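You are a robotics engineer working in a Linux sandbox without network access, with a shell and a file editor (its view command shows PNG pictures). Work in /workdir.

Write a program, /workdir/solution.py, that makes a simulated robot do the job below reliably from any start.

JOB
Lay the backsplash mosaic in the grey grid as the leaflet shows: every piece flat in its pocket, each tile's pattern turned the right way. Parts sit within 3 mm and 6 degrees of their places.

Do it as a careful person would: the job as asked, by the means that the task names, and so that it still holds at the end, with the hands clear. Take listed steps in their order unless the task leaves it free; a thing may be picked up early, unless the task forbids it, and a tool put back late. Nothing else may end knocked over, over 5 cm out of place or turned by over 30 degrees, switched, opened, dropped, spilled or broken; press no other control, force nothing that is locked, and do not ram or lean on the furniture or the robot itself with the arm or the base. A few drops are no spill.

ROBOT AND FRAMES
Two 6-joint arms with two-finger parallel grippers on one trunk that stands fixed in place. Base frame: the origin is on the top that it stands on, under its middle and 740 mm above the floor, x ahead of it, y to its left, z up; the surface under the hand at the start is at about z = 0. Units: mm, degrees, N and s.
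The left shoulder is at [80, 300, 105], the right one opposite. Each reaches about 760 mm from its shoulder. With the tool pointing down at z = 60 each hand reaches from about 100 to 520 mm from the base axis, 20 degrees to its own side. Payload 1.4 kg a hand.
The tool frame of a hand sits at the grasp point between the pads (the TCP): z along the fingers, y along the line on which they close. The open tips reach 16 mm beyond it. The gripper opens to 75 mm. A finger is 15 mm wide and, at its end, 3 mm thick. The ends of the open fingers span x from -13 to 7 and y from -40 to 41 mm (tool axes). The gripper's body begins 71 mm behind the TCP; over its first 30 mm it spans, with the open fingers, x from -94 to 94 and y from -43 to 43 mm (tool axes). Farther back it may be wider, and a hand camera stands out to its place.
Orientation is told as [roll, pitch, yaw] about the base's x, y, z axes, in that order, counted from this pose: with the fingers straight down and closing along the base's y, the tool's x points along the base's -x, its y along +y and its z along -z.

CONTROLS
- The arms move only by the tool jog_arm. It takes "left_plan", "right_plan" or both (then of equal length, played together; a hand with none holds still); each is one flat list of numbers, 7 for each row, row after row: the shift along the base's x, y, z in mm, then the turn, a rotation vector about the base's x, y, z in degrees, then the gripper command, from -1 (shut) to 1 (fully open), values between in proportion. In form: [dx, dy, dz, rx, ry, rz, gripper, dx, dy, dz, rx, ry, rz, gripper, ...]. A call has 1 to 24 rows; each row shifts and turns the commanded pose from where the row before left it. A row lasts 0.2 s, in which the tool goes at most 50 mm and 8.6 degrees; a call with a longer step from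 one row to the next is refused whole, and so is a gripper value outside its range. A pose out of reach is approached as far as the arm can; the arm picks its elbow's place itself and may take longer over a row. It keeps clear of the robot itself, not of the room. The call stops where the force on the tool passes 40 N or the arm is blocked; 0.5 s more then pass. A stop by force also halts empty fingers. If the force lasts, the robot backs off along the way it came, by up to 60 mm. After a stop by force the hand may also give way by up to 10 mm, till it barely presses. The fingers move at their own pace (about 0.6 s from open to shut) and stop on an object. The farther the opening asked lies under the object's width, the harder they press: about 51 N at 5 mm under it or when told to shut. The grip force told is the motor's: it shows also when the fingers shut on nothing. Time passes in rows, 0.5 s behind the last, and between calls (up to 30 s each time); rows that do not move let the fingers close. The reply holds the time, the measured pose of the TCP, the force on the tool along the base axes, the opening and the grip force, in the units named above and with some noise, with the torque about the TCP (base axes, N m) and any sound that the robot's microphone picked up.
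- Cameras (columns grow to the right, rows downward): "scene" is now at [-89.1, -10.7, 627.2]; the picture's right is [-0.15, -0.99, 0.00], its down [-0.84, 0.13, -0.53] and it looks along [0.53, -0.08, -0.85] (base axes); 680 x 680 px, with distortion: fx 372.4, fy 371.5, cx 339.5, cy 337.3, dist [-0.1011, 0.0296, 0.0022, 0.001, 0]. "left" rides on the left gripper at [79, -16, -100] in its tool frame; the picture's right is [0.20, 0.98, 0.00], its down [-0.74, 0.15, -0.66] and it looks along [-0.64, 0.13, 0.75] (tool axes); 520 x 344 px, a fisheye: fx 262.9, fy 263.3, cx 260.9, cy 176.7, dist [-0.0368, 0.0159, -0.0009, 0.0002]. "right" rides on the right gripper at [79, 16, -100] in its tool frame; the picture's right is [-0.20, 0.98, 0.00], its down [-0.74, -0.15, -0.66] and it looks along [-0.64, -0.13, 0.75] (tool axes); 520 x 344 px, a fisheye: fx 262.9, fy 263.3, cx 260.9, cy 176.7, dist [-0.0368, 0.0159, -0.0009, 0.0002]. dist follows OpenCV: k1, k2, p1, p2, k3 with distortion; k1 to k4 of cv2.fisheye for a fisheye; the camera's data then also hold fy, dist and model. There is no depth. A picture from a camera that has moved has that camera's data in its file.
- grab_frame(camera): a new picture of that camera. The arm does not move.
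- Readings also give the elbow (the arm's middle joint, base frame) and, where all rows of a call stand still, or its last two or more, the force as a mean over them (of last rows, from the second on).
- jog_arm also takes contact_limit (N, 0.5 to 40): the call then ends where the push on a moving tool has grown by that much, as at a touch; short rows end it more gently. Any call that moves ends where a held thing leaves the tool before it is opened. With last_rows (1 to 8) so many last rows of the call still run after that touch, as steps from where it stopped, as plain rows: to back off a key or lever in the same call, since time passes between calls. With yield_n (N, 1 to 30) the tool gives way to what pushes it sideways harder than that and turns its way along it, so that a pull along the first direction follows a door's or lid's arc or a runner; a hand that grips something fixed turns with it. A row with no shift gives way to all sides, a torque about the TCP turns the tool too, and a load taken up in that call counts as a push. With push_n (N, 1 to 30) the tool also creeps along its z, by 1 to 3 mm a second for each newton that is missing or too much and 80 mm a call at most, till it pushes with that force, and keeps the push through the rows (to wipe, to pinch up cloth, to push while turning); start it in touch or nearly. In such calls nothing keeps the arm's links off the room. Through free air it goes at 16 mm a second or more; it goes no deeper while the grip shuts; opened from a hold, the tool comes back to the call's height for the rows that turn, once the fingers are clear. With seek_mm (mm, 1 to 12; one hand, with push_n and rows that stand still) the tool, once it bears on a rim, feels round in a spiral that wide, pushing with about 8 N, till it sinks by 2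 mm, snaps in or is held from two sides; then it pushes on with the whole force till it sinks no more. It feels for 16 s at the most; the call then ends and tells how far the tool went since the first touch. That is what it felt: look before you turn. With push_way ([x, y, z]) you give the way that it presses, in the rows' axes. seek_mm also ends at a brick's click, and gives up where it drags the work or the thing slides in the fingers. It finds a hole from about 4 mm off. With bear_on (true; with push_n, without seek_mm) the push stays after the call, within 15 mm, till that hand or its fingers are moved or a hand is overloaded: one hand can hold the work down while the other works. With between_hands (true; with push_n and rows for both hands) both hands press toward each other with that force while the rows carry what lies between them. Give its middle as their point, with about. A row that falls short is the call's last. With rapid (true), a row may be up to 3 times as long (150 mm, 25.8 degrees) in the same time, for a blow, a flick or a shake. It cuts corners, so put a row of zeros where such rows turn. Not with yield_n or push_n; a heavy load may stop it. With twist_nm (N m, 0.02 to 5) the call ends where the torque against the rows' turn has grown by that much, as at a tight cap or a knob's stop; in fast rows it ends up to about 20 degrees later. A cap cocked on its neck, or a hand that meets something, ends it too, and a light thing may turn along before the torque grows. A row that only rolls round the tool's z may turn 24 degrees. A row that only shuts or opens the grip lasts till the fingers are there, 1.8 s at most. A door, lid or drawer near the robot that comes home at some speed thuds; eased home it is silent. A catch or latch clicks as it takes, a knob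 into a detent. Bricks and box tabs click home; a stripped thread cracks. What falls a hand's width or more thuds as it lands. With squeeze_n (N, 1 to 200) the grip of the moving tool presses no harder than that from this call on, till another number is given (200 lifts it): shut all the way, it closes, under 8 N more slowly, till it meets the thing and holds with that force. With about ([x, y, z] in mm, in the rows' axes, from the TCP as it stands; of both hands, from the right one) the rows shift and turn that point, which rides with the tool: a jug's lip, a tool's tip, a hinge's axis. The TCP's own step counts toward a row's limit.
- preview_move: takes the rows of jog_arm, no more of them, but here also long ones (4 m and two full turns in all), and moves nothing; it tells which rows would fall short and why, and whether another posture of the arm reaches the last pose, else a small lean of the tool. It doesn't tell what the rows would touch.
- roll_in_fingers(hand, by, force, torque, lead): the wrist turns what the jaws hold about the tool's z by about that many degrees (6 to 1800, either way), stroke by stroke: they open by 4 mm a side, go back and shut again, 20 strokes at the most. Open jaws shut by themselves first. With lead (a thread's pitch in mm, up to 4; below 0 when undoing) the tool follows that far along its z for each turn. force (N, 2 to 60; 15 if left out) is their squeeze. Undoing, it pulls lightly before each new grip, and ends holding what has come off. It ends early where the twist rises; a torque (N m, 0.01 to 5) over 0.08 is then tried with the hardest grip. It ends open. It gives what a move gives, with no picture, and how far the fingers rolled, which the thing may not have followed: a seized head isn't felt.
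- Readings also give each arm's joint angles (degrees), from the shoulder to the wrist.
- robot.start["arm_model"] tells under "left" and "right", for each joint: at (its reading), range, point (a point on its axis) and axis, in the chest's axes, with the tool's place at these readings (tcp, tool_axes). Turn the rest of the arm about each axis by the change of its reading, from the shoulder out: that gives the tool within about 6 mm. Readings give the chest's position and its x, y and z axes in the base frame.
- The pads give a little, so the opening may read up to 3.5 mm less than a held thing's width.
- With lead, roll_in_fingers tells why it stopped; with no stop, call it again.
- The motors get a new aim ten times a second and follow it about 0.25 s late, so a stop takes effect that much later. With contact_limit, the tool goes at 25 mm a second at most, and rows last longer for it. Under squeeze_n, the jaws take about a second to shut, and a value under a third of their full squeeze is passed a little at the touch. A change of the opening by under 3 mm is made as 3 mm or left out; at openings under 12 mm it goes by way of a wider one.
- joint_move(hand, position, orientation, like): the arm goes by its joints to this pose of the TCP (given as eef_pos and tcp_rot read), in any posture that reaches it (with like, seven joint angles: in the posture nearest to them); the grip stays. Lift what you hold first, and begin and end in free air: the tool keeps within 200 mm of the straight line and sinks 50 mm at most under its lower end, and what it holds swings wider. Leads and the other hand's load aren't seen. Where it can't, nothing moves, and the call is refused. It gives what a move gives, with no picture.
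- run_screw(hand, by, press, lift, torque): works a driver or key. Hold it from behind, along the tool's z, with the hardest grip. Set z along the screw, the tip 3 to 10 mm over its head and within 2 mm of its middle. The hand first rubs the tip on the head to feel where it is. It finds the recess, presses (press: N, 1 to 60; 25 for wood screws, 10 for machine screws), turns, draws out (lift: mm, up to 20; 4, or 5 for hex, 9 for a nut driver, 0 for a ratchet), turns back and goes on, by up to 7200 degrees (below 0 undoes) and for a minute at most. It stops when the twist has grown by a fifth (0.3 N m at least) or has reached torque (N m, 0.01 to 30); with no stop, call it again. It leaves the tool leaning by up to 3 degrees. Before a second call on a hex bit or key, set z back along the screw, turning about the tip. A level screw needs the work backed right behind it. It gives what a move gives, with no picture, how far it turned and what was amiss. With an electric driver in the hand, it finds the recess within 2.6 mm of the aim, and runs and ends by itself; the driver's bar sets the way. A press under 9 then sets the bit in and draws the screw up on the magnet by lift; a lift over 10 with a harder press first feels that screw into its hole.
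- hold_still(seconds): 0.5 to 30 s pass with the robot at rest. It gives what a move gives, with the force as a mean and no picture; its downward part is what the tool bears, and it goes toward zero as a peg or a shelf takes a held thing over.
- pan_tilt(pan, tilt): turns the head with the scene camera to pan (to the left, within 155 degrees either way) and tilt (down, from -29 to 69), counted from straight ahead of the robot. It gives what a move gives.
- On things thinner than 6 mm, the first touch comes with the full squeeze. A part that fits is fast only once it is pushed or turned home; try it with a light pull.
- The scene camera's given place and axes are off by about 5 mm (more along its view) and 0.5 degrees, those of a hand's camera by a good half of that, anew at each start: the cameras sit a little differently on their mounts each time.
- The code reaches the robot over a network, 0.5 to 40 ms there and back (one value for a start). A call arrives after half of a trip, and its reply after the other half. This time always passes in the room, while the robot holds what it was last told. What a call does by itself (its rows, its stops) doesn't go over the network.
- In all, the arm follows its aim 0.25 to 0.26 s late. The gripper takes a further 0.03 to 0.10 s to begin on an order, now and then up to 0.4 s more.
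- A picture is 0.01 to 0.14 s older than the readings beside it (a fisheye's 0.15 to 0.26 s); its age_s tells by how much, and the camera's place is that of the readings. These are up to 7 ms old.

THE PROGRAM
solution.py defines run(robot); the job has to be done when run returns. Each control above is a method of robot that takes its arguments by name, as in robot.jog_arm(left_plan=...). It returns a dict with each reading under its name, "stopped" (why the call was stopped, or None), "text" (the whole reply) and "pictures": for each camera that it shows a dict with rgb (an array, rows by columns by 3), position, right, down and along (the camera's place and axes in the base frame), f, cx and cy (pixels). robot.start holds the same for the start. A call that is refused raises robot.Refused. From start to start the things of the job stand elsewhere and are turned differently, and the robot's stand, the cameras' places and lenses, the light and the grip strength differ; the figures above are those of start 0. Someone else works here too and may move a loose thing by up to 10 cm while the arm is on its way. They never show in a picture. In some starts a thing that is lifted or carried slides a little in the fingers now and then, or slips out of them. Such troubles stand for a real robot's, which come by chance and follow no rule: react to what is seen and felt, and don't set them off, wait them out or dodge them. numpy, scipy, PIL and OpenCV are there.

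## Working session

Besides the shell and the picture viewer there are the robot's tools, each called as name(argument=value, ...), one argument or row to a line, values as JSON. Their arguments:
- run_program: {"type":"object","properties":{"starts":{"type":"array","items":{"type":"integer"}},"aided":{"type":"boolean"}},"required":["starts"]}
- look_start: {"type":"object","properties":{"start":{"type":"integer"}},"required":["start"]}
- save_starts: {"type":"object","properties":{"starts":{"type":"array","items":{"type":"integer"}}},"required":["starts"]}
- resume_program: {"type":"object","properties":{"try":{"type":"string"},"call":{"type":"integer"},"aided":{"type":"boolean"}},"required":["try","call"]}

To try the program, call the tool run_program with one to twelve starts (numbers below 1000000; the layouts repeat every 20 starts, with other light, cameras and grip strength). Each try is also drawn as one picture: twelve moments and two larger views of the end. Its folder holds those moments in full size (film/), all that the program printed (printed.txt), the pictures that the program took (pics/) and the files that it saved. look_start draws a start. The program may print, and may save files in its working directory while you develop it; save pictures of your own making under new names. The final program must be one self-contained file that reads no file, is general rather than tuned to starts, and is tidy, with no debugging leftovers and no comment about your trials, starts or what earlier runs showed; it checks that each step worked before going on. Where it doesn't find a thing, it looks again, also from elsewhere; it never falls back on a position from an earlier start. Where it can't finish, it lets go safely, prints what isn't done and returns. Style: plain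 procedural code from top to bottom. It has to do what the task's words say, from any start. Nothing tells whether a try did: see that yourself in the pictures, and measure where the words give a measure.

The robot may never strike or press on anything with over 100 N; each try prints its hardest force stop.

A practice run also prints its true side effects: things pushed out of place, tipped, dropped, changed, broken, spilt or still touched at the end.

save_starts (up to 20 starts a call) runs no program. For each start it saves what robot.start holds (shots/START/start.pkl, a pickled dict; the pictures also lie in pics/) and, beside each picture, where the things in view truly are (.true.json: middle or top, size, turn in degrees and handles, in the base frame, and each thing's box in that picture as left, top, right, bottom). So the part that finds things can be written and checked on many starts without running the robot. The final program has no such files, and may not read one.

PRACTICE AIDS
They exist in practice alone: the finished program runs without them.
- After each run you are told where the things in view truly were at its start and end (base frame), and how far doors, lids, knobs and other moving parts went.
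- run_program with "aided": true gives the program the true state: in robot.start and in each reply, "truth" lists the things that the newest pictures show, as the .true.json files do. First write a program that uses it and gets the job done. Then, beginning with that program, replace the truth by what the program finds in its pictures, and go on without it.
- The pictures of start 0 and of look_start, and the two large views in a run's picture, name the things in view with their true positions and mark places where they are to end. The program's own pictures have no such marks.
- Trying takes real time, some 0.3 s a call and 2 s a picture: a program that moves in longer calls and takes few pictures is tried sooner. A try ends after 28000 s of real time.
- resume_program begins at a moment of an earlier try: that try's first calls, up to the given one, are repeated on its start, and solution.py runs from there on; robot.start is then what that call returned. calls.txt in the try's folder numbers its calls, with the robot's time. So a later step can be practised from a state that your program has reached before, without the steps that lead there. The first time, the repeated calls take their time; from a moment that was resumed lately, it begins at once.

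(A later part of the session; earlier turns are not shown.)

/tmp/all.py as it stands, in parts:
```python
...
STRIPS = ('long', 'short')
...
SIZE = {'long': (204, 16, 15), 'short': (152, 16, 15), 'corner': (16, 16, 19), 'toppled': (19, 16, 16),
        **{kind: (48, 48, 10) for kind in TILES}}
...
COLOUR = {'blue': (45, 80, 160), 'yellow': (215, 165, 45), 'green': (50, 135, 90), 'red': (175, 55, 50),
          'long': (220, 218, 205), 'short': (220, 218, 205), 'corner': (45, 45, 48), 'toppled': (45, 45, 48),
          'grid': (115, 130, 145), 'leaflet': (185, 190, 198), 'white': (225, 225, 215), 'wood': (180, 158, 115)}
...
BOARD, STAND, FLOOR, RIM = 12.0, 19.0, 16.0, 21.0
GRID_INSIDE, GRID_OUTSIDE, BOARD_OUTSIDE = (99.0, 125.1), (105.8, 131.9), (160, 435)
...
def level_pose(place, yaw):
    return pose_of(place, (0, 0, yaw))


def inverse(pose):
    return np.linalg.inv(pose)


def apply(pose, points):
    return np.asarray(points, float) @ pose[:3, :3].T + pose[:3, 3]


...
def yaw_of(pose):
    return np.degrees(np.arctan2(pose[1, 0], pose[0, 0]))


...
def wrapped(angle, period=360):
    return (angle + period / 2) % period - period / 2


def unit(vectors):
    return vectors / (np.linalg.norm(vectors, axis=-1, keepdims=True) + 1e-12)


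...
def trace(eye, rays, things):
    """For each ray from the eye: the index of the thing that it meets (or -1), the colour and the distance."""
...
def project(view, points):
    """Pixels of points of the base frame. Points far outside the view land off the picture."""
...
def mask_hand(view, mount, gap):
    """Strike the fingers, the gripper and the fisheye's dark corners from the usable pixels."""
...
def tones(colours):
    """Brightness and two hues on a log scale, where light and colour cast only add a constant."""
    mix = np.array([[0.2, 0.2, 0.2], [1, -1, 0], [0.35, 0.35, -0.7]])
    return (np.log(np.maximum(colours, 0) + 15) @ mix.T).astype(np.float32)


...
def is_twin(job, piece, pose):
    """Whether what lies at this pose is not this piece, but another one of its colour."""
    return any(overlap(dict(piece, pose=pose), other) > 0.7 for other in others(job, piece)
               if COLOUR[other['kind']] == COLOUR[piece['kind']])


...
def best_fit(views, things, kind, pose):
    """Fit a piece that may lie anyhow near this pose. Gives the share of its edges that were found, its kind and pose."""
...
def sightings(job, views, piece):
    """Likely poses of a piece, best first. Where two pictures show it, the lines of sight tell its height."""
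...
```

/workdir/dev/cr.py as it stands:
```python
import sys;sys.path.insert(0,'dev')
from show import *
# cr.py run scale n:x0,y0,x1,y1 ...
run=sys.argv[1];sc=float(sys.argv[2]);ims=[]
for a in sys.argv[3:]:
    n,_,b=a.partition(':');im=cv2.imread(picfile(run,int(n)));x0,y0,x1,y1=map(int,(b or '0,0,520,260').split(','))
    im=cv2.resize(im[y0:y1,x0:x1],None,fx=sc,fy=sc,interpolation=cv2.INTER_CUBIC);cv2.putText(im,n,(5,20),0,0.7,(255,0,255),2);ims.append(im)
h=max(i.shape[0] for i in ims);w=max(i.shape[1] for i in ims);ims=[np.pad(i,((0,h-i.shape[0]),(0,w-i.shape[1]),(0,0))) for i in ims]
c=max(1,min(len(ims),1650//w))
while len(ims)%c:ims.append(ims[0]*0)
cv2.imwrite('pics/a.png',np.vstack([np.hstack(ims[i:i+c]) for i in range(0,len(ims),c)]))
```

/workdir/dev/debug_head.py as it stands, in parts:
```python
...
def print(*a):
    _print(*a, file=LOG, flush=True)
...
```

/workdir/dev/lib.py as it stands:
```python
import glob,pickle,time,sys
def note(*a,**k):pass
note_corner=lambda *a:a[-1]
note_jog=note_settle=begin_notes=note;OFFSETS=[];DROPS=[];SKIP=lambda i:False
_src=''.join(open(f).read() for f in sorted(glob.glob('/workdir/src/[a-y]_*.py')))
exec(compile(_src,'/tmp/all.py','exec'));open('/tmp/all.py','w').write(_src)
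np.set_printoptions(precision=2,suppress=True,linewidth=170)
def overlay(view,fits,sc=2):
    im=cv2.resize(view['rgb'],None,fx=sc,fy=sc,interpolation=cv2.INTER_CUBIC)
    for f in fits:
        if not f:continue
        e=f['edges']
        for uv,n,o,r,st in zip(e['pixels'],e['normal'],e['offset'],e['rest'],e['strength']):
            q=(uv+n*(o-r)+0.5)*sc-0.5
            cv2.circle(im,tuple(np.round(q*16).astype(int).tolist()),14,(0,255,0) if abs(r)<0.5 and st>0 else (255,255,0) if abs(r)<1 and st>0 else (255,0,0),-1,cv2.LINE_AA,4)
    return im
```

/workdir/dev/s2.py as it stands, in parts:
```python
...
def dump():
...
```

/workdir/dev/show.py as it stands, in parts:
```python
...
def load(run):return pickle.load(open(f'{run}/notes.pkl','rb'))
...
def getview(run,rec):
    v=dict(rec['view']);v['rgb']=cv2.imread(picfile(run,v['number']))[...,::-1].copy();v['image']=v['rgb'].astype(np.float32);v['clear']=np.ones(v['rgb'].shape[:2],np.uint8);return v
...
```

```bash
cd /workdir; cat dev/show.py | head -50; grep -c FALLEN runs/02[12]_*/log.txt | tr '\n' ' '; grep -B12 FALLEN runs/02[12]_*/log.txt | grep "piece at" | cut -c1-110; python3 dev/cr.py runs/023_start88 1 115 116 117 263 264 265
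```

```text
import sys;sys.path.insert(0,'dev')
from lib import *
def load(run):return pickle.load(open(f'{run}/notes.pkl','rb'))
def picfile(run,n):
    return sorted((f for f in glob.glob(f'{run}/pics/*.png') if not f.split('/')[-1].startswith('000')),key=lambda f:int(f.split('/')[-1].split('_')[0]))[n-1]
def getview(run,rec):
    v=dict(rec['view']);v['rgb']=cv2.imread(picfile(run,v['number']))[...,::-1].copy();v['image']=v['rgb'].astype(np.float32);v['clear']=np.ones(v['rgb'].shape[:2],np.uint8);return v
if __name__=='__main__':
    run=sys.argv[1];N=load(run);sc=float(sys.argv[2]);ims=[]
    for a in sys.argv[3:]:
        n=int(a.rstrip('r'));R=[r for r in N if r['view'].get('number')==n]
        rgb=cv2.imread(picfile(run,n))[...,::-1].copy()
        im=overlay(dict(rgb=rgb),[] if a.endswith('r') else [r['fit'] for r in R],sc)
        if rgb.shape[0]==344:im=im[:int(250*sc)]
        cv2.putText(im,a,(5,20),0,0.7,(255,0,255),2);ims.append(im)
    c=1 if len(ims)==1 or sc>1.7 else 2 if sc>1 or len(ims)<5 else 3
    while len(ims)%c:ims.append(ims[0]*0)
    cv2.imwrite('pics/a.png',np.vstack([np.hstack(ims[i:i+c]) for i in range(0,len(ims),c)])[...,::-1])
runs/021_start44/log.txt:0 runs/021_start45/log.txt:0 runs/021_start46/log.txt:1 runs/021_start47/log.txt:0 runs/021_start48/log.txt:0 runs/021_start51/log.txt:0 runs/021_start52/log.txt:0 runs/021_start54/log.txt:0 runs/022_start60/log.txt:0 runs/022_start61/log.txt:1 runs/022_start62/log.txt:0 runs/022_start63/log.txt:1 runs/022_start69/log.txt:0 runs/022_start70/log.txt:0 runs/022_start73/log.txt:3 runs/022_start75/log.txt:1 runs/022_start76/log.txt:1 runs/022_start77/log.txt:1 runs/022_start78/log.txt:0 runs/022_start79/log.txt:1 runs/021_start46/log.txt-long piece at (88, 0) ('right', 0, 0, 6.0)  [ 287. -518.]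 t 995.4 # 145
runs/022_start61/log.txt-blue piece at (52, -78) ('right', -7, 0, 10.8)  [350.  23.] t 270.5 # 41
runs/022_start63/log.txt-green piece at (0, 78) ('right', 0, 0, 3.6)  [ 356. -305.] t 359.6 # 50
runs/022_start73/log.txt-red piece at (0, -26) ('left', -7, 0, 4.5)  [362. 210.] t 444.8 # 65
runs/022_start73/log.txt-blue piece at (-52, 78) ('right', 7, 90, 9.3)  [ 187. -249.] t 585.8 # 88
runs/022_start73/log.txt-blue piece at (-52, -78) ('right', 7, 90, 5.6)  [ 191. -250.] t 786.1 # 117
runs/022_start75/log.txt-blue piece at (52, -78) ('right', -7, 180, 7.0)  [227.  84.] t 313.7 # 43
runs/022_start76/log.txt-long piece at (88, 0) ('right', 0, 0, 6.3)  [ 336. -500.] t 917.9 # 135
runs/022_start77/log.txt-green piece at (0, -78) ('right', 0, 270, 2.8)  [ 318. -308.] t 506.2 # 73
```

View /workdir/pics/a.png

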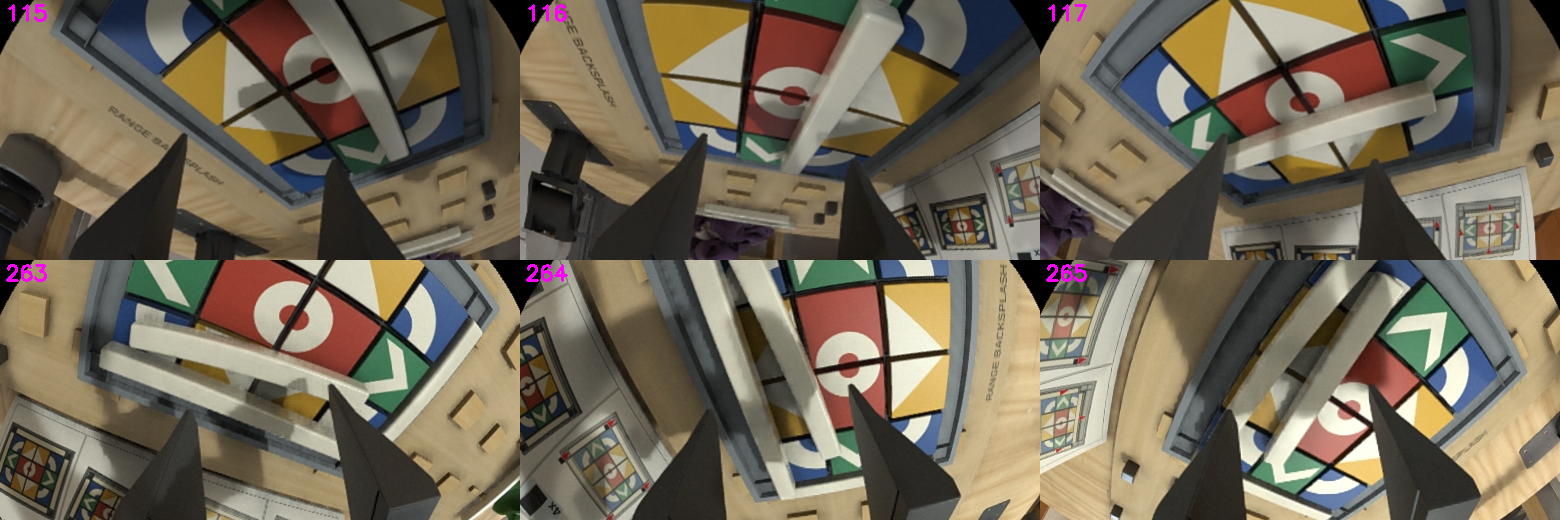

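```bash
cd /workdir; for r in 021_start46 022_start76 022_start79; do echo == $r; grep -B14 -A8 FALLEN runs/$r/log.txt | grep -v "settle\|     #\|faults" | sed -n '/piece at/,$p' | cut -c1-210 | head -12; done; for r in 022_start61 022_start63 022_start73 022_start75 022_start77; do grep -h "held thing left\|FALLEN" runs/$r/log.txt | cut -c1-30,95-220; done
```

```text
== 021_start46
long piece at (88, 0) ('right', 0, 0, 6.0)  [ 287. -518.] t 995.4 # 145
   locate long 0.77 0.97 [ 0.5  -0.08  1.12 -0.06  0.35 -0.05] 35.1 0.98 34.1
   close 0.94 [ 0.22  0.55  0.13  0.01 -0.39 -0.21] [ 287.7  -518.03   34.18] 0.5
   STOP stopped in row 9 (right hand): the held thing left the tool; the commanded pose is now the [] [ 45.9   10.81 -14.5    3.9   -0.24 -10.34] [ 337.39 -413.03   69.03] 0.0 [1.3, -0.2, -0.3]
   FALLEN [ 372.09 -390.05   61.17] 0.0
   examine long 0.88 [-28.76 -35.79  -6.01  -3.03  -1.32 -22.49] [ 343.33 -425.84   27.99] 3.3 [148, 149, 150] [False, True, True]
   TRUTH long border strip [342.0, -418.0, 20.0] 12.0 0 [12.0, 27.0]
== 022_start76
long piece at (88, 0) ('right', 0, 0, 6.3)  [ 336. -500.] t 917.9 # 135
   locate long 0.78 1.0 [ 4.68 -4.7   0.01  0.04 -0.09  0.  ] 34.0 0.99 34.0
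   close 0.99 [-2.32 -0.37  0.06 -0.   -0.62 -0.18] [ 338.05 -505.48   34.07] 0.7
   STOP stopped in row 3 (right hand): the held thing left the tool; the commanded pose is now the [] [-0.06 -0.13 -0.44  0.75  0.07 -0.01] [ 294.81 -505.35   71.07] 0.0 [-0.1, 0.7, -1.3]
   FALLEN [ 338.22 -505.62   61.98] 0.0
   examine long 0.98 [ 3.25  0.41  0.59 -0.3   0.17 -3.82] [ 341.47 -505.21   34.59] 0.3 [138, 139, 140] [False, False, True]
   TRUTH long border strip [337.0, -510.0, 27.0] -4.0 0 [19.0, 34.0]
== 022_start79
long piece at (88, 0) ('right', 0, 0, 7.2)  [ 283. -548.] t 965.2 # 143
   locate long 0.78 0.99 [ 1.3  -1.64 -0.43  0.   -0.13 -0.01] 33.6 0.99 34.0
   close 0.99 [ 0.05 -0.32  0.01 -0.   -0.13 -0.21] [ 284.2  -549.68   33.99] 0.1
   STOP stopped in row 10 (right hand): the held thing left the tool; the commanded pose is now th [] [39.99  2.23 -3.67  0.99 -0.3  -8.82] [ 342.4  -407.14   68.95] 0.0 [1.6, 0.1, 0.2]
   FALLEN [ 373.48 -380.09   59.44] 0.0
   examine long 0.88 [-12.12 -80.59  -6.69   4.16   2.71 -16.47] [ 361.35 -460.69   27.31] 4.9 [146, 147, 148] [True, True, True]
   TRUTH long border strip [363.0, -471.0, 20.0] 25.0 90 [12.0, 28.0]
   STOP stopped in row 6 (righ the [] [-23.15 -23.88  30.56  -3.82  -1.65 -25.7 ] [370.5  -76.74  70.07] 0.0 [1.4, 2.1, 0.7]
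   FALLEN [370.32 -74.11  57.4
   STOP stopped in row 9 (righ the [] [ 30.84   9.72 -13.32   3.6   -0.29 -19.73] [ 358.45 -188.34   70.15] 0.0 [-1.7, -0.3, 0.3]
   FALLEN [ 359.12 -189.17   5
   STOP stopped in row 3 (leftthe  [] [-0.02  0.09 -0.24  0.54 -0.2  -0.2 ] [358.95 210.48  70.84] 0.0 [1.0, -0.2, -0.8]
   FALLEN [361.53 210.16  58.2
   FALLEN [ 189.58 -248.87   5
   STOP stopped in row 19 (rigw th [] [ 4.13  1.36 -1.7  -0.53  1.29 -8.67] [ 238.9  -152.84   68.23] 0.0 [-1.5, -1.6, -0.6]
   FALLEN [ 238.59 -154.81   5
   FALLEN [228.13  84.41  55.7
   STOP stopped in row 3 (righ the [] [ 0.2  -0.08 -0.2   0.43  0.03 -0.15] [ 318.09 -310.02   70.41] 1.4 [-0.3, 0.2, -0.2]
   FALLEN [ 318.33 -309.26   5
```

```bash
cd /workdir; grep -v "settle\|servo\|     #\|   hand \|faults\|SEAT\|verify\|locate" runs/023_start89/log.txt | sed -n '/short piece at (0, 114)/,/corner piece/p' | cut -c1-130 | sed 's/border strip//; s/\[True.*//; s/\[False.*//' | uniq | grep -v "close\|corner" | head -100; grep -h -A3 "ROLL [0-9]" runs/023_*/log.txt | grep "examine" | awk '{print $3}' | sort -n | tr '\n' ' '
```

```text
short piece at (0, 114) ('left', 0, 0, 5.0)  [280. 272.] t 781.8 # 113
   TEST ROLL
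   ROLL 0.8 [329.18 -69.91  41.  ] 0 [ 0.   -0.84 -0.54] [ 1.03 -1.96 -0.73] [-0.  1.  0.]
   examine short 0.85 [ 5.56  1.98  0.28  7.15  0.03 -0.44] [334.74 -67.93  41.28] 7.1 [116, 117, 118] 
   TRUTH short  [334.0, -62.0, 34.0] 0.0 90 [26.0, 42.0]
short piece at (0, 114) ('right', 0, 0, 5.7)  [335. -68.] t 840.1 # 118
   ON ITS SIDE 14.1
   ROLL 0.9 [329.18 -69.91  41.  ] 0 [-0.    0.84 -0.54] [-0.    0.84  0.  ] [-0.01  0.99  0.12]
   examine short 0.93 [ 0.9  -0.6   0.24 -0.85  0.28  3.81] [330.09 -70.51  41.24] 0.9 [120, 121, 122] 
   TRUTH short  [332.0, -65.0, 34.0] 4.0 0 [26.0, 41.0]
short piece at (0, 114) ('right', 0, 0, 5.7)  [330. -71.] t 880.8 # 122
   examine short 1.0 [-0.03  0.65 -0.01 -2.34 -0.08 -0.19] [283.55  44.5   30.99] 2.3 [128, 129, 130] 
   TRUTH short  [286.0, 50.0, 24.0] 0.0 0 [16.0, 31.0]
short piece at (0, -114) ('right', 0, 0, 2.5)  [ 286. -412.] t 931.3 # 130
   TEST DROP 0.7930310363571379
   FALLEN [ 285.67 -183.78   61.34] 0.0
   examine short 0.79 [ -1.2    1.89 -11.34  -4.05  -0.1   -0.2 ] [ 284.47 -181.89   22.66] 4.1 [133, 134, 135] 
NO PLAN short piece at (0, -114)
   examine short 0.77 [-0.36  0.95 -3.77  9.69 -0.09  0.02] [ 284.11 -180.94   18.89] 5.6 [138, 139, 140] 
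NO PLAN short piece at (0, -114)
   examine short 0.81 [-0.33 -0.79  2.12 -2.79 -2.45 -1.13] [ 283.78 -181.73   21.01] 3.9 [143, 144, 145] 
NO PLAN short piece at (0, -114)
   examine short 0.77 [ 0.2   0.26 -1.38  4.64  1.24  0.64] [ 283.97 -181.47   19.63] 7.6 [148, 149, 150] 
NO PLAN short piece at (0, -114)
   examine short 0.8 [-0.05  0.14 -0.56  3.45  0.26  0.22] [ 283.92 -181.33   19.06] 11.0 [153, 154, 155] 
NO PLAN short piece at (0, -114)
   examine short 0.8 [ 0.05 -0.56  1.89 -5.68 -1.28 -0.68] [ 283.97 -181.89   20.95] 5.8 [158, 159, 160] 
NO PLAN short piece at (0, -114)
   examine short 0.84 [-0.01  0.55 -1.22  0.02  0.95  0.38] [ 283.96 -181.33   19.74] 5.5 [163, 164, 165] 
long piece at (88, 0) ('right', 0, 0, 5.3)  [ 284. -463.] t 1061.5 # 167
   TEST DROP 0.6622912814661941
   FALLEN [ 392.93 -129.42   62.16] 0.0
   examine long 0.83 [   5.74 -108.84   -6.21    1.57    5.25  -11.66] [ 398.67 -238.26   27.79] 5.5 [170, 171, 172] 
   examine long 0.77 [12.97 28.97 -0.29  1.05  2.11  0.22] [ 411.65 -209.29   27.5 ] 7.8 [175, 176, 177] 
   TRUTH long  [412.0, -204.0, 20.0] 66.0 90 [12.0, 28.0]
  survey long 0.67 [ 405. -207.] 66
long piece at (88, 0) ('right', -7, 0, 18.3)  [ 405. -207.] t 1275.8 # 192
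   examine long 0.78 [ 6.03 -1.15 -4.94  1.94  5.3   0.3 ] [ 410.68 -208.19   29.06] 5.6 [194, 195, 196] 
   TRUTH long  [412.0, -204.0, 20.0] 66.0 90 [12.0, 28.0]
NO PLAN long piece at (88, 0)
   examine long 0.88 [-0.51  2.89  0.43 -8.61  0.02  0.23] [281.3  325.9   34.43] 8.6 [197, 198, 199] 
   TRUTH long  [285.0, 330.0, 27.0] 0.0 0 [19.0, 34.0]
   examine long 0.92 [ 0.92 -0.59 -1.08 -0.07 -0.38  0.05] [ 411.6  -208.78   27.98] 5.3 [200, 201, 202] 
   TRUTH long  [412.0, -204.0, 20.0] 66.0 90 [12.0, 28.0]
NO PLAN long piece at (88, 0)
   examine long 0.82 [-0.17 -1.01 -0.07  8.23 -0.1  -0.08] [281.13 324.89  34.36] 0.4 [203, 204, 205] 
   TRUTH long  [285.0, 330.0, 27.0] 0.0 0 [19.0, 34.0]
   examine long 0.95 [ 0.12  0.01 -0.26  0.21  0.17  0.03] [ 411.72 -208.77   27.73] 5.5 [206, 207, 208] 
   TRUTH long  [412.0, -204.0, 20.0] 66.0 90 [12.0, 28.0]
NO PLAN long piece at (88, 0)
   examine long 0.88 [-0.46  0.78  0.33 -7.67 -0.22 -0.06] [280.67 325.67  34.7 ] 8.1 [209, 210, 211] 
   TRUTH long  [285.0, 330.0, 27.0] 0.0 0 [19.0, 34.0]
   examine long 0.92 [-0.02 -0.01  0.06 -0.37 -0.44 -0.03] [ 411.7  -208.79   27.78] 5.0 [212, 213, 214] 
   TRUTH long  [412.0, -204.0, 20.0] 66.0 90 [12.0, 28.0]
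NO PLAN long piece at (88, 0)
   examine long 0.85 [ 1.02 -0.01 -0.05 -0.51  0.41  0.21] [281.69 325.66  34.65] 8.6 [215, 216, 217] 
   TRUTH long  [285.0, 330.0, 27.0] 0.0 0 [19.0, 34.0]
   examine long 0.91 [ 0.06  0.02  0.08 -0.1  -0.13  0.03] [ 411.75 -208.77   27.86] 4.8 [218, 219, 220] 
   TRUTH long  [412.0, -204.0, 20.0] 66.0 90 [12.0, 28.0]
NO PLAN long piece at (88, 0)
   examine long 0.84 [-1.    0.22 -0.13  0.53 -0.34 -0.21] [280.69 325.88  34.52] 8.0 [221, 222, 223] 
   TRUTH long  [285.0, 330.0, 27.0] 0.0 0 [19.0, 34.0]
   examine long 0.93 [-0.02  0.    0.01  0.14  0.19  0.  ] [ 411.74 -208.77   27.87] 5.0 [224, 225, 226] 
   TRUTH long  [412.0, -204.0, 20.0] 66.0 90 [12.0, 28.0]
NO PLAN long piece at (-88, 0)
   examine long 0.93 [ 0.65 -1.41  0.14  7.74  0.28 -0.06] [281.34 324.47  34.66] 0.3 [227, 228, 229] 
   TRUTH long  [285.0, 330.0, 27.0] 0.0 0 [19.0, 34.0]
   examine long 0.94 [-0.   -0.05 -0.12  0.23  0.39 -0.04] [ 411.73 -208.82   27.75] 5.5 [230, 231, 232] 
   TRUTH long  [412.0, -204.0, 20.0] 66.0 90 [12.0, 28.0]
NO PLAN long piece at (-88, 0)
   examine long 0.84 [-0.14  0.92  0.12 -7.24 -0.14  0.04] [281.19 325.39  34.78] 7.5 [233, 234, 235] 
   TRUTH long  [285.0, 330.0, 27.0] 0.0 0 [19.0, 34.0]
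   examine long 0.9 [-0.19  0.02  0.23 -0.19 -0.22 -0.08] [ 411.54 -208.79   27.97] 5.2 [236, 237, 238] 
   TRUTH long  [412.0, -204.0, 20.0] 66.0 90 [12.0, 28.0]
NO PLAN long piece at (-88, 0)
   examine long 0.84 [-0.21  0.05  0.29 -2.05 -0.14 -0.  ] [280.98 325.44  35.07] 9.6 [239, 240, 241] 
   TRUTH long  [285.0, 330.0, 27.0] 0.0 0 [19.0, 34.0]
   examine long 0.93 [ 0.13  0.03 -0.21  0.18  0.18  0.05] [ 411.67 -208.76   27.77] 5.4 [242, 243, 244] 
   TRUTH long  [412.0, -204.0, 20.0] 66.0 90 [12.0, 28.0]
NO PLAN long piece at (-88, 0)
   examine long 0.77 [-0.62 -0.05  0.56 -0.27 -0.37  0.03] [280.35 325.39  35.63] 9.9 [245, 246, 247] 
   TRUTH long  [285.0, 330.0, 27.0] 0.0 0 [19.0, 34.0]
   examine long 0.92 [-0.05 -0.05  0.17  0.14  0.14  0.02] [ 411.62 -208.81   27.94] 5.6 [248, 249, 250] 
   TRUTH long  [412.0, -204.0, 20.0] 66.0 90 [12.0, 28.0]
NO PLAN long piece at (-88, 0)
   examine long 0.83 [ 1.04 -0.91 -1.34  9.88  0.62 -0.05] [281.39 324.48  34.29] 0.0 [251, 252, 253] 
   TRUTH long  [285.0, 330.0, 27.0] 0.0 0 [19.0, 34.0]
   examine long 0.93 [ 0.14  0.02 -0.23 -0.23 -0.49  0.03] [ 411.76 -208.8    27.71] 5.1 [254, 255, 256] 
   TRUTH long  [412.0, -204.0, 20.0] 66.0 90 [12.0, 28.0]
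NO PLAN long piece at (-88, 0)
   examine long 0.84 [-0.15 -0.13  0.19 -1.13 -0.14  0.04] [281.24 324.35  34.48] 1.1 [257, 258, 259] 
   TRUTH long  [285.0, 330.0, 27.0] 0.0 0 [19.0, 34.0]
   examine long 0.93 [-0.    0.05  0.03 -0.09 -0.06 -0.01] [ 411.76 -208.74   27.74] 5.0 [260, 261, 262] 
   TRUTH long  [412.0, -204.0, 20.0] 66.0 90 [12.0, 28.0]
NO PLAN long piece at (-88, 0)
   examine long 0.82 [ 0.05  0.09 -0.04 -0.73  0.12 -0.03] [281.29 324.44  34.45] 1.8 [263, 264, 265] 
   TRUTH long  [285.0, 330.0, 27.0] 0.0 0 [19.0, 34.0]
   examine long 0.91 [ 0.   -0.03 -0.04 -0.07 -0.04 -0.01] [ 411.76 -208.77   27.7 ] 4.9 [266, 267, 268] 
   TRUTH long  [412.0, -204.0, 20.0] 66.0 90 [12.0, 28.0]
```

```bash
cd /workdir; cat dev/lib.py; cat dev/cases.py | head -40; python3 - <<'E'
import pickle
N=pickle.load(open('runs/023_start89/notes.pkl','rb'))
r=[r for r in N if r['tag']=='long' and r['caller']=='best_fit'][0]
print(r.keys(), r['views'][0].keys())
t=r['views'][0]['truth']
t=t['things'] if isinstance(t,dict) else t
for x in t:
    if 'strip' in x['name'] or 'grid' in x['name'] or 'tray' in x['name']: print(x)
print([x['name'] for x in t])
E
```

```text
import glob,pickle,time,sys
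def note(*a,**k):pass
note_corner=lambda *a:a[-1]
note_jog=note_settle=begin_notes=note;OFFSETS=[];DROPS=[];SKIP=lambda i:False
_src=''.join(open(f).read() for f in sorted(glob.glob('/workdir/src/[a-y]_*.py')))
exec(compile(_src,'/tmp/all.py','exec'));open('/tmp/all.py','w').write(_src)
np.set_printoptions(precision=2,suppress=True,linewidth=170)
def overlay(view,fits,sc=2):
    im=cv2.resize(view['rgb'],None,fx=sc,fy=sc,interpolation=cv2.INTER_CUBIC)
    for f in fits:
        if not f:continue
        e=f['edges']
        for uv,n,o,r,st in zip(e['pixels'],e['normal'],e['offset'],e['rest'],e['strength']):
            q=(uv+n*(o-r)+0.5)*sc-0.5
            cv2.circle(im,tuple(np.round(q*16).astype(int).tolist()),14,(0,255,0) if abs(r)<0.5 and st>0 else (255,255,0) if abs(r)<1 and st>0 else (255,0,0),-1,cv2.LINE_AA,4)
    return im
# cases from recorded runs: (run, picture number, stage, kind, view, things, index of piece, arm)
import sys;sys.path.insert(0,'dev')
from show import *
import re
def cases(run,want):
    N=load(run);byn={}
    for r in N:byn.setdefault(r['view'].get('number'),[]).append(r)
    n=0;done=set();head='';k=0
    for l in open(run+'/log.txt'):
        if 'piece at' in l and not l.startswith('NO'):head=l.strip();k=0
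        m=re.match(r'\s+#(\d+) grid',l)
        if m:n=int(m[1]);continue
        m=re.match(r'\s+(locate|close|hand|SEAT)',l)
        if not m or n in done:continue
        done.add(n);stage=m[1];kind=head.split()[0]
        if stage=='hand':k+=1
        R=[r for r in byn[n] if r['tag']==kind];G=[r for r in byn[n] if r['tag']=='grid']
        if not R or not want(stage,kind):continue
        v=getview(run,R[0]);arm=G[-1]['arm'];mask_hand(v,arm['mount'],arm['gap'])
        things=[dict(t) for t in R[0]['things']];tool=v['pose']@inverse(arm['mount'])
        i=min((i for i,t in enumerate(things) if t['kind']==kind and not t['pocket']),key=lambda i:np.linalg.norm(things[i]['pose'][:3,3]-tool[:3,3]))
        yield dict(run=run,n=n,stage=stage,kind=kind,view=v,things=things,i=i,tool=tool,arm=arm,head=head,k=k,line=l.strip(),located=bool(G[-1]['fit'] and G[-1]['fit']['share']>0.8))
def fit(c,pose,cov,reaches,views=None):
    th=[dict(t,pose=pose) if i==c['i'] else t for i,t in enumerate(c['things'])]
    f=align_things(views or [c['view']],th,[c['i']],pose[:3,3],cov,reaches)
    return (f['motion']@pose,f['share'],f) if f else (pose,0,None)
RUNS=sorted(glob.glob('runs/009_*'))
def tile_image(c,f,sc,half,centre=None,text='',view=None):
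    v=view or c['view'];rgb=(255*(v['image']/255)**0.75).astype(np.uint8)
    if f and 'view' in f['edges']:
        m=f['edges']['view']==v['number'];f=dict(edges={k:a[m] for k,a in f['edges'].items()})
    im=overlay(dict(rgb=rgb),[f],sc)
    u,w=project(v,centre if centre is not None else apply(c['things'][c['i']]['pose'],(0,0,-6)))
    u=int(np.clip(u,half[0],520-half[0]));w=int(np.clip(w,half[1],344-half[1]))
    im=im[int((w-half[1])*sc):,int((u-half[0])*sc):][:int(2*half[1]*sc),:int(2*half[0]*sc)].copy()
    cv2.putText(im,f"{c['run'][-2:]}:{c['n']} {text}",(3,14),0,0.45,(255,0,255),1);return im
def sheet(ims,cols):
    h=min(i.shape[0] for i in ims);w=min(i.shape[1] for i in ims);ims=[i[:h,:w] for i in ims]
    while len(ims)%cols:ims.append(ims[0]*0)
    cv2.imwrite('pics/a.png',np.vstack([np.hstack(ims[i:i+cols]) for i in range(0,len(ims),cols)])[...,::-1])
dict_keys(['tag', 'view', 'views', 'fit', 'start', 'caller', 'things']) dict_keys(['position', 'right', 'down', 'along', 'f', 'cx', 'cy', 'fy', 'dist', 'model', 'age_s', 'pose', 'truth', 'number', 'located'])
{'name': 'long border strip', 'centre': [285.0, 330.0, 27.0], 'size': [204.0, 16.0, 15.0], 'yaw': 0.0, 'tilt': 0, 'foot_top_z': [19.0, 34.0]}
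{'name': 'short border strip', 'centre': [286.0, 50.0, 24.0], 'size': [152.0, 16.0, 15.0], 'yaw': 0.0, 'tilt': 0, 'foot_top_z': [16.0, 31.0]}
{'name': 'long border strip', 'centre': [412.0, -204.0, 20.0], 'size': [204.0, 16.0, 15.0], 'yaw': 66.0, 'tilt': 90, 'foot_top_z': [12.0, 28.0]}
{'name': 'short border strip', 'centre': [304.0, -220.0, 20.0], 'size': [152.0, 16.0, 15.0], 'yaw': -6.0, 'tilt': 0, 'foot_top_z': [12.0, 27.0]}
['blue tile', 'yellow tile', 'yellow tile', 'blue tile', 'green tile', 'red tile', 'red tile', 'green tile', 'blue tile', 'yellow tile', 'yellow tile', 'blue tile', 'long border strip', 'short border strip', 'long border strip', 'short border strip']
```

```bash
cd /workdir; cat > dev/k1.py <<'E'
# collect examine cases of strips with truth
import sys;sys.path.insert(0,'dev')
from show import *
TRAY={}
for c,ls in (((285,-65),(0,9,13)),((285,-165),(1,4,11,19)),((335,-115),(2,5,8,10,12,15,16,17,18)),((285,-115),(3,6,7,14))):
    for l in ls:TRAY[l]=c
out=[]
for run in sorted(glob.glob('runs/02[0-3]_*')):
    try:N=load(run)
    except Exception:continue
    s=int(run.split('start')[1]);arms={r['view']['number']:r['arm'] for r in N if r['tag']=='grid'}
    seen=set()
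    for r in N:
        if r['tag'] not in STRIPS or r['caller']!='best_fit' or len(r['views'])<2:continue
        key=tuple(v['number'] for v in r['views'])
        if key in seen:continue
        seen.add(key)
        T=r['things'][0]['pose']@inverse(level_pose((*TRAY[s%20],FLOOR),0))
        truth=[]
        for v in r['views']:
            t=v.get('truth') or [];t=t['things'] if isinstance(t,dict) else t
            for x in t:
                if 'strip' in x['name'] and not any(np.linalg.norm(np.array(x['centre'])-y['centre'])<3 for y in truth):truth.append(x)
        tt=[dict(kind=x['name'].split()[0],centre=apply(T,x['centre']),yaw=x['yaw']+yaw_of(T),tilt=x['tilt'],z=x['foot_top_z']) for x in truth]
        free=[x for x in tt if x['kind']==r['tag'] and not any(t['kind']==x['kind'] and np.linalg.norm(t['pose'][:2,3]-x['centre'][:2])<12 for t in r['things'])]
        free.sort(key=lambda x:np.linalg.norm(x['centre'][:2]-r['start'][:2,3]))
        out.append(dict(run=run,kind=r['tag'],views=[{k:a for k,a in v.items() if k!='truth'} for v in r['views']],arms=[{k:arms[n][k] for k in('mount','gap')} for n in key],things=r['things'],start=r['start'],truth=free[0] if free else None,all=tt))
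    print(run,len(out),flush=True);del N
pickle.dump(out,open('dev/strips.pkl','wb'))
E
OMP_NUM_THREADS=1 python3 dev/k1.py | tail -12; cat > dev/k2.py <<'E'
import sys;sys.path.insert(0,'dev')
from show import *
from cases import sheet
C=pickle.load(open('dev/strips.pkl','rb'))
def views_of(c):
    vs=[]
    for v,a in zip(c['views'],c['arms']):
        v=getview(c['run'],dict(view=v));mask_hand(v,a['mount'],a['gap']);vs.append(v)
    return vs
def where(c):
    t=c['truth']
    if t is None:return 'none'
    p=apply(inverse(c['things'][0]['pose']),t['centre'])
    if np.linalg.norm(t['centre'][:2]-c['start'][:2,3])>130:return 'far'
    if abs(t['z'][0]-16)<1 and t['z'][1]<33:return 'pocket'
    if (abs(p[:2])<GRID_OUTSIDE).all():return 'mosaic'
    if t['z'][0]==19 and t['z'][1]<36:return 'stand'
    return 'board'
def err(c,pose):
    t=c['truth'];m=apply(pose,(0,0,-7.5));d=level_pose((0,0,0),-t['yaw'])[:3,:3]@(m-t['centre'])
    return np.r_[d,wrapped(yaw_of(pose)-t['yaw'],180)]
if __name__=='__main__':
    from collections import Counter
    print(Counter(where(c) for c in C));print(Counter((c['run'][5:],where(c)) for c in C if where(c) not in('pocket',)))
E
OMP_NUM_THREADS=1 python3 dev/k2.py
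```

```text
runs/022_start78 120
runs/022_start79 126
runs/023_start80 140
runs/023_start81 158
runs/023_start82 171
runs/023_start83 184
runs/023_start84 196
runs/023_start85 199
runs/023_start86 211
runs/023_start87 251
runs/023_start88 271
runs/023_start89 318
Counter({'pocket': 134, 'mosaic': 76, 'board': 56, 'stand': 38, 'far': 13, 'none': 1})
Counter({('023_start89', 'board'): 25, ('023_start87', 'mosaic'): 19, ('023_start88', 'mosaic'): 13, ('023_start89', 'stand'): 12, ('023_start87', 'stand'): 8, ('023_start81', 'mosaic'): 7, ('020_start3', 'far'): 6, ('023_start89', 'mosaic'): 6, ('023_start81', 'board'): 5, ('023_start82', 'board'): 5, ('023_start83', 'mosaic'): 5, ('023_start84', 'mosaic'): 5, ('023_start87', 'board'): 5, ('023_start87', 'far'): 5, ('020_start2', 'mosaic'): 4, ('023_start80', 'mosaic'): 4, ('023_start80', 'board'): 4, ('023_start82', 'mosaic'): 4, ('023_start83', 'board'): 4, ('023_start86', 'mosaic'): 4, ('023_start86', 'board'): 4, ('023_start88', 'stand'): 4, ('023_start84', 'stand'): 3, ('021_start46', 'board'): 2, ('022_start76', 'stand'): 2, ('022_start79', 'board'): 2, ('023_start80', 'stand'): 2, ('023_start85', 'mosaic'): 2, ('020_start10', 'stand'): 1, ('020_start10', 'mosaic'): 1, ('020_start3', 'mosaic'): 1, ('020_start3', 'none'): 1, ('021_start44', 'stand'): 1, ('021_start51', 'stand'): 1, ('022_start61', 'far'): 1, ('022_start61', 'stand'): 1, ('022_start70', 'stand'): 1, ('022_start70', 'mosaic'): 1, ('022_start75', 'stand'): 1, ('023_start81', 'stand'): 1, ('023_start88', 'far'): 1})
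```

```bash
cd /workdir; cat > dev/k3.py <<'E'
from k2 import *
import time
def old(c,vs):
    job=dict(things=c['things']+[dict(kind=c['kind'],pose=c['start'],pocket=None)]);piece=job['things'][-1]
    share,kind,pose=best_fit(vs,c['things'],c['kind'],c['start'])
    if share<0.75:
        for g in sightings(job,vs,piece):
            if share<0.75:
                f=best_fit(vs,c['things'],kind,g)
                if f[0]>share+0.03 and not is_twin(job,piece,f[2]):share,kind,pose=f
    return share,pose
part=int(sys.argv[1]);R={}
for i,c in enumerate(C):
    if i%2!=part or where(c) in('none',):continue
    if where(c)=='pocket' and i%6>1:continue
    R[i]=old(c,views_of(c))
pickle.dump(R,open('/tmp/old%d.pkl'%part,'wb'))
E
cd dev; sed -i "s#open('dev/strips.pkl'#open('/workdir/dev/strips.pkl'#" k2.py; cd ..; export OMP_NUM_THREADS=1; time (PYTHONPATH=dev python3 dev/k3.py 0 & PYTHONPATH=dev python3 dev/k3.py 1; wait); cat > dev/k4.py <<'E'
from k2 import *
def report(R,verbose=True):
    from collections import defaultdict
    S=defaultdict(lambda:[0,0,0,0]);bad=[];E=defaultdict(list)
    for i,(share,pose) in sorted(R.items()):
        c=C[i];e=err(c,pose);w=where(c);good=(np.abs(e)<(6,3.5,3.5,3.5)).all()
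        S[w][(0 if good else 2)+(share<=0.6)]+=1
        if good:E[w].append(e)
        if not(good and share>0.6):bad.append('%d:%s:%.2f:%s'%(i,w[0],share,','.join('%.0f'%x for x in e)))
    for w in S:print(w,'right+sure %d right+unsure %d wrong+sure %d wrong+unsure %d'%tuple(S[w]),np.sqrt(np.mean(np.square(E[w]),0)) if E[w] else '')
    if verbose:print(*bad)
if __name__=='__main__':
    R={}
    for p in (0,1):R.update(pickle.load(open('/tmp/%s%d.pkl'%(sys.argv[1],p),'rb')))
    report(R)
E
PYTHONPATH=dev python3 dev/k4.py old
```

```text
Traceback (most recent call last):
  File "/workdir/dev/k3.py", line 1, in <module>
    from k2 import *
  File "/workdir/dev/k2.py", line 2, in <module>
    from show import *
  File "/workdir/dev/show.py", line 2, in <module>
    from lib import *
  File "/workdir/dev/lib.py", line 6, in <module>
    exec(compile(_src,'/tmp/all.py','exec'));open('/tmp/all.py','w').write(_src)
    ~~~~^^^^^^^^^^^^^^^^^^^^^^^^^^^^^^^^^^^^
  File "/tmp/all.py", line 10, in <module>
    import cv2
ModuleNotFoundError: No module named 'cv2'
Traceback (most recent call last):
  File "/workdir/dev/k3.py", line 1, in <module>
    from k2 import *
  File "/workdir/dev/k2.py", line 2, in <module>
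    from show import *
  File "/workdir/dev/show.py", line 2, in <module>
    from lib import *
  File "/workdir/dev/lib.py", line 6, in <module>
    exec(compile(_src,'/tmp/all.py','exec'));open('/tmp/all.py','w').write(_src)
    ~~~~^^^^^^^^^^^^^^^^^^^^^^^^^^^^^^^^^^^^
  File "/tmp/all.py", line 10, in <module>
    import cv2
ModuleNotFoundError: No module named 'cv2'

real	0m0.172s
user	0m0.190s
sys	0m0.028s
Traceback (most recent call last):
  File "/workdir/dev/k4.py", line 1, in <module>
    from k2 import *
  File "/workdir/dev/k2.py", line 2, in <module>
    from show import *
  File "/workdir/dev/show.py", line 2, in <module>
    from lib import *
  File "/workdir/dev/lib.py", line 6, in <module>
    exec(compile(_src,'/tmp/all.py','exec'));open('/tmp/all.py','w').write(_src)
    ~~~~^^^^^^^^^^^^^^^^^^^^^^^^^^^^^^^^^^^^
  File "/tmp/all.py", line 10, in <module>
    import cv2
ModuleNotFoundError: No module named 'cv2'
```

```bash
cd /workdir; export OMP_NUM_THREADS=1; time (python3 dev/k3.py 0 & python3 dev/k3.py 1; wait); python3 dev/k4.py old
```

```text
pocket right+sure 46 right+unsure 0 wrong+sure 0 wrong+unsure 0 [0.56 0.56 0.51 0.12]
stand right+sure 38 right+unsure 0 wrong+sure 0 wrong+unsure 0 [1.43 0.53 0.55 0.2 ]
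mosaic right+sure 49 right+unsure 0 wrong+sure 19 wrong+unsure 8 [1.03 0.64 0.74 0.31]
far right+sure 0 right+unsure 0 wrong+sure 12 wrong+unsure 1 
board right+sure 45 right+unsure 0 wrong+sure 11 wrong+unsure 0 [0.48 0.73 0.62 0.29]
21:f:0.78:-109,445,-6,-90 22:f:0.98:-99,372,-20,-90 23:f:0.65:-96,368,-9,-90 24:f:0.76:-97,366,-10,-90 25:f:0.80:-96,367,-9,-90 27:f:0.90:-109,368,-5,-89 73:f:0.70:289,531,-28,1 132:b:0.74:-3,14,4,0 133:b:0.75:3,15,6,0 148:b:0.87:-68,1,2,-1 193:m:0.67:18,-20,-6,-7 217:m:0.79:-43,1,-1,-0 218:m:0.69:-54,1,0,-0 219:m:0.54:-75,0,-1,0 220:m:0.92:22,1,1,0 222:m:0.98:24,-113,-36,0 223:m:1.00:22,-114,-36,0 224:m:0.87:26,-110,-34,0 225:f:0.76:-33,169,-15,-2 226:f:0.99:-32,164,-25,-2 227:f:0.97:-32,166,-25,-2 228:f:0.76:40,166,-12,-2 229:f:0.80:39,166,-11,-2 230:m:0.81:25,-1,1,-1 231:m:0.83:19,0,1,0 232:m:0.88:-2,-119,-34,1 233:m:0.90:-3,-118,-33,1 234:m:0.95:-5,-121,-35,1 235:m:0.52:16,-22,-19,-2 236:m:0.64:14,-0,-10,0 251:m:0.56:-3,-12,-1,0 252:m:0.52:-6,-15,2,0 254:f:0.30:359,18,-9,57 255:m:0.60:-20,9,-8,-6 256:m:0.70:-13,-2,-4,-3 259:m:0.50:1,13,2,0 260:m:0.56:-5,12,3,-0 261:m:0.50:-36,-20,-6,1 262:m:0.71:30,0,1,-0 263:m:0.73:-9,1,1,0 264:m:0.71:-30,-6,-1,0 265:m:0.82:-31,-6,-3,0 274:b:0.79:-24,40,-5,6 275:b:0.77:-24,43,-9,6 276:b:0.81:-24,41,-6,5 277:b:0.77:-24,42,-8,5 278:b:0.80:-24,43,-8,6 279:b:0.80:-24,42,-7,5 280:b:0.84:-24,42,-8,5 281:b:0.83:-33,1,0,0 313:m:0.83:-7,-0,-0,-0
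real	1m24.626s
user	2m29.283s
sys	0m1.366s
```

```bash
cd /workdir; cat > dev/k5.py <<'E'
from k2 import *
def rays_of(view,step):
    v,u=np.mgrid[0:view['clear'].shape[0]:step,0:view['clear'].shape[1]:step]
    uv=np.stack([u,v],-1).reshape(-1,1,2).astype(np.float64)
    K=np.array([[view['f'],0,view['cx']],[0,view['fy'],view['cy']],[0,0,1]])
    xy=cv2.fisheye.undistortPoints(uv,K,np.array(view['dist'][:4]))[:,0]
    return unit(np.c_[xy,np.ones(len(xy))])@view['pose'][:3,:3].T,u,v
def true_pose(c):
    t=c['truth'];return level_pose(t['centre']+(0,0,7.5),t['yaw'])
if __name__=='__main__':
    ims=[]
    for i in map(int,sys.argv[1:]):
        c=C[i];row=[]
        for v in views_of(c)[:3:2]:
            rays,u,w=rays_of(v,4);who,col,far=trace(v['pose'][:3,3],rays,c['things'])
            T=tones(cv2.GaussianBlur(v['image'],None,1));ok=(v['clear'][w,u].ravel()>0)&(who!=1)&(rays[:,2]<-0.4)
            off=np.median((T[w,u].reshape(-1,3)-tones(col))[ok],0)
            N=T-off-tones(np.array(COLOUR['long']))
            im=np.clip(np.stack([128+N[...,2]*400,128+N[...,0]*200,128-N[...,2]*400],-1),0,255).astype(np.uint8)
            white=np.exp(-0.5*((N[...,1]/0.06)**2+((N[...,2]-0.02)/0.07)**2+(np.minimum(N[...,0],0)/0.35)**2))*v['clear']
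            im=np.repeat((255*white)[...,None],3,2).astype(np.uint8);rgb=v['rgb'].copy()
            P=true_pose(c);L=SIZE[c['kind']][0]/2
            pts=project(v,apply(P,[(x,8,0) for x in np.linspace(-L,L,20)]+[(x,-8,0) for x in np.linspace(L,-L,20)]))
            cv2.polylines(im,[pts.round().astype(np.int32)],True,(255,0,0),1);cv2.putText(rgb,str(i),(5,20),0,0.7,(255,0,255),2)
            row+=[rgb[:260,40:480],im[:260,40:480]];print(i,off)
        ims.append(np.hstack(row))
    cv2.imwrite('pics/a.png',np.vstack(ims)[...,::-1])
E
python3 dev/k5.py 132 193 217 251 259 274
```

```text
132 [-0.08  0.02 -0.02]
132 [-0.1   0.01 -0.04]
193 [-0.17 -0.06 -0.11]
193 [-0.05 -0.06 -0.11]
217 [ 0.03 -0.06 -0.05]
217 [-0.02 -0.06 -0.07]
251 [-0.22  0.01 -0.  ]
251 [-0.13  0.01  0.02]
259 [-0.06  0.    0.02]
259 [0.02 0.   0.  ]
274 [-0.09 -0.04 -0.05]
274 [-0.1  -0.04 -0.05]
```

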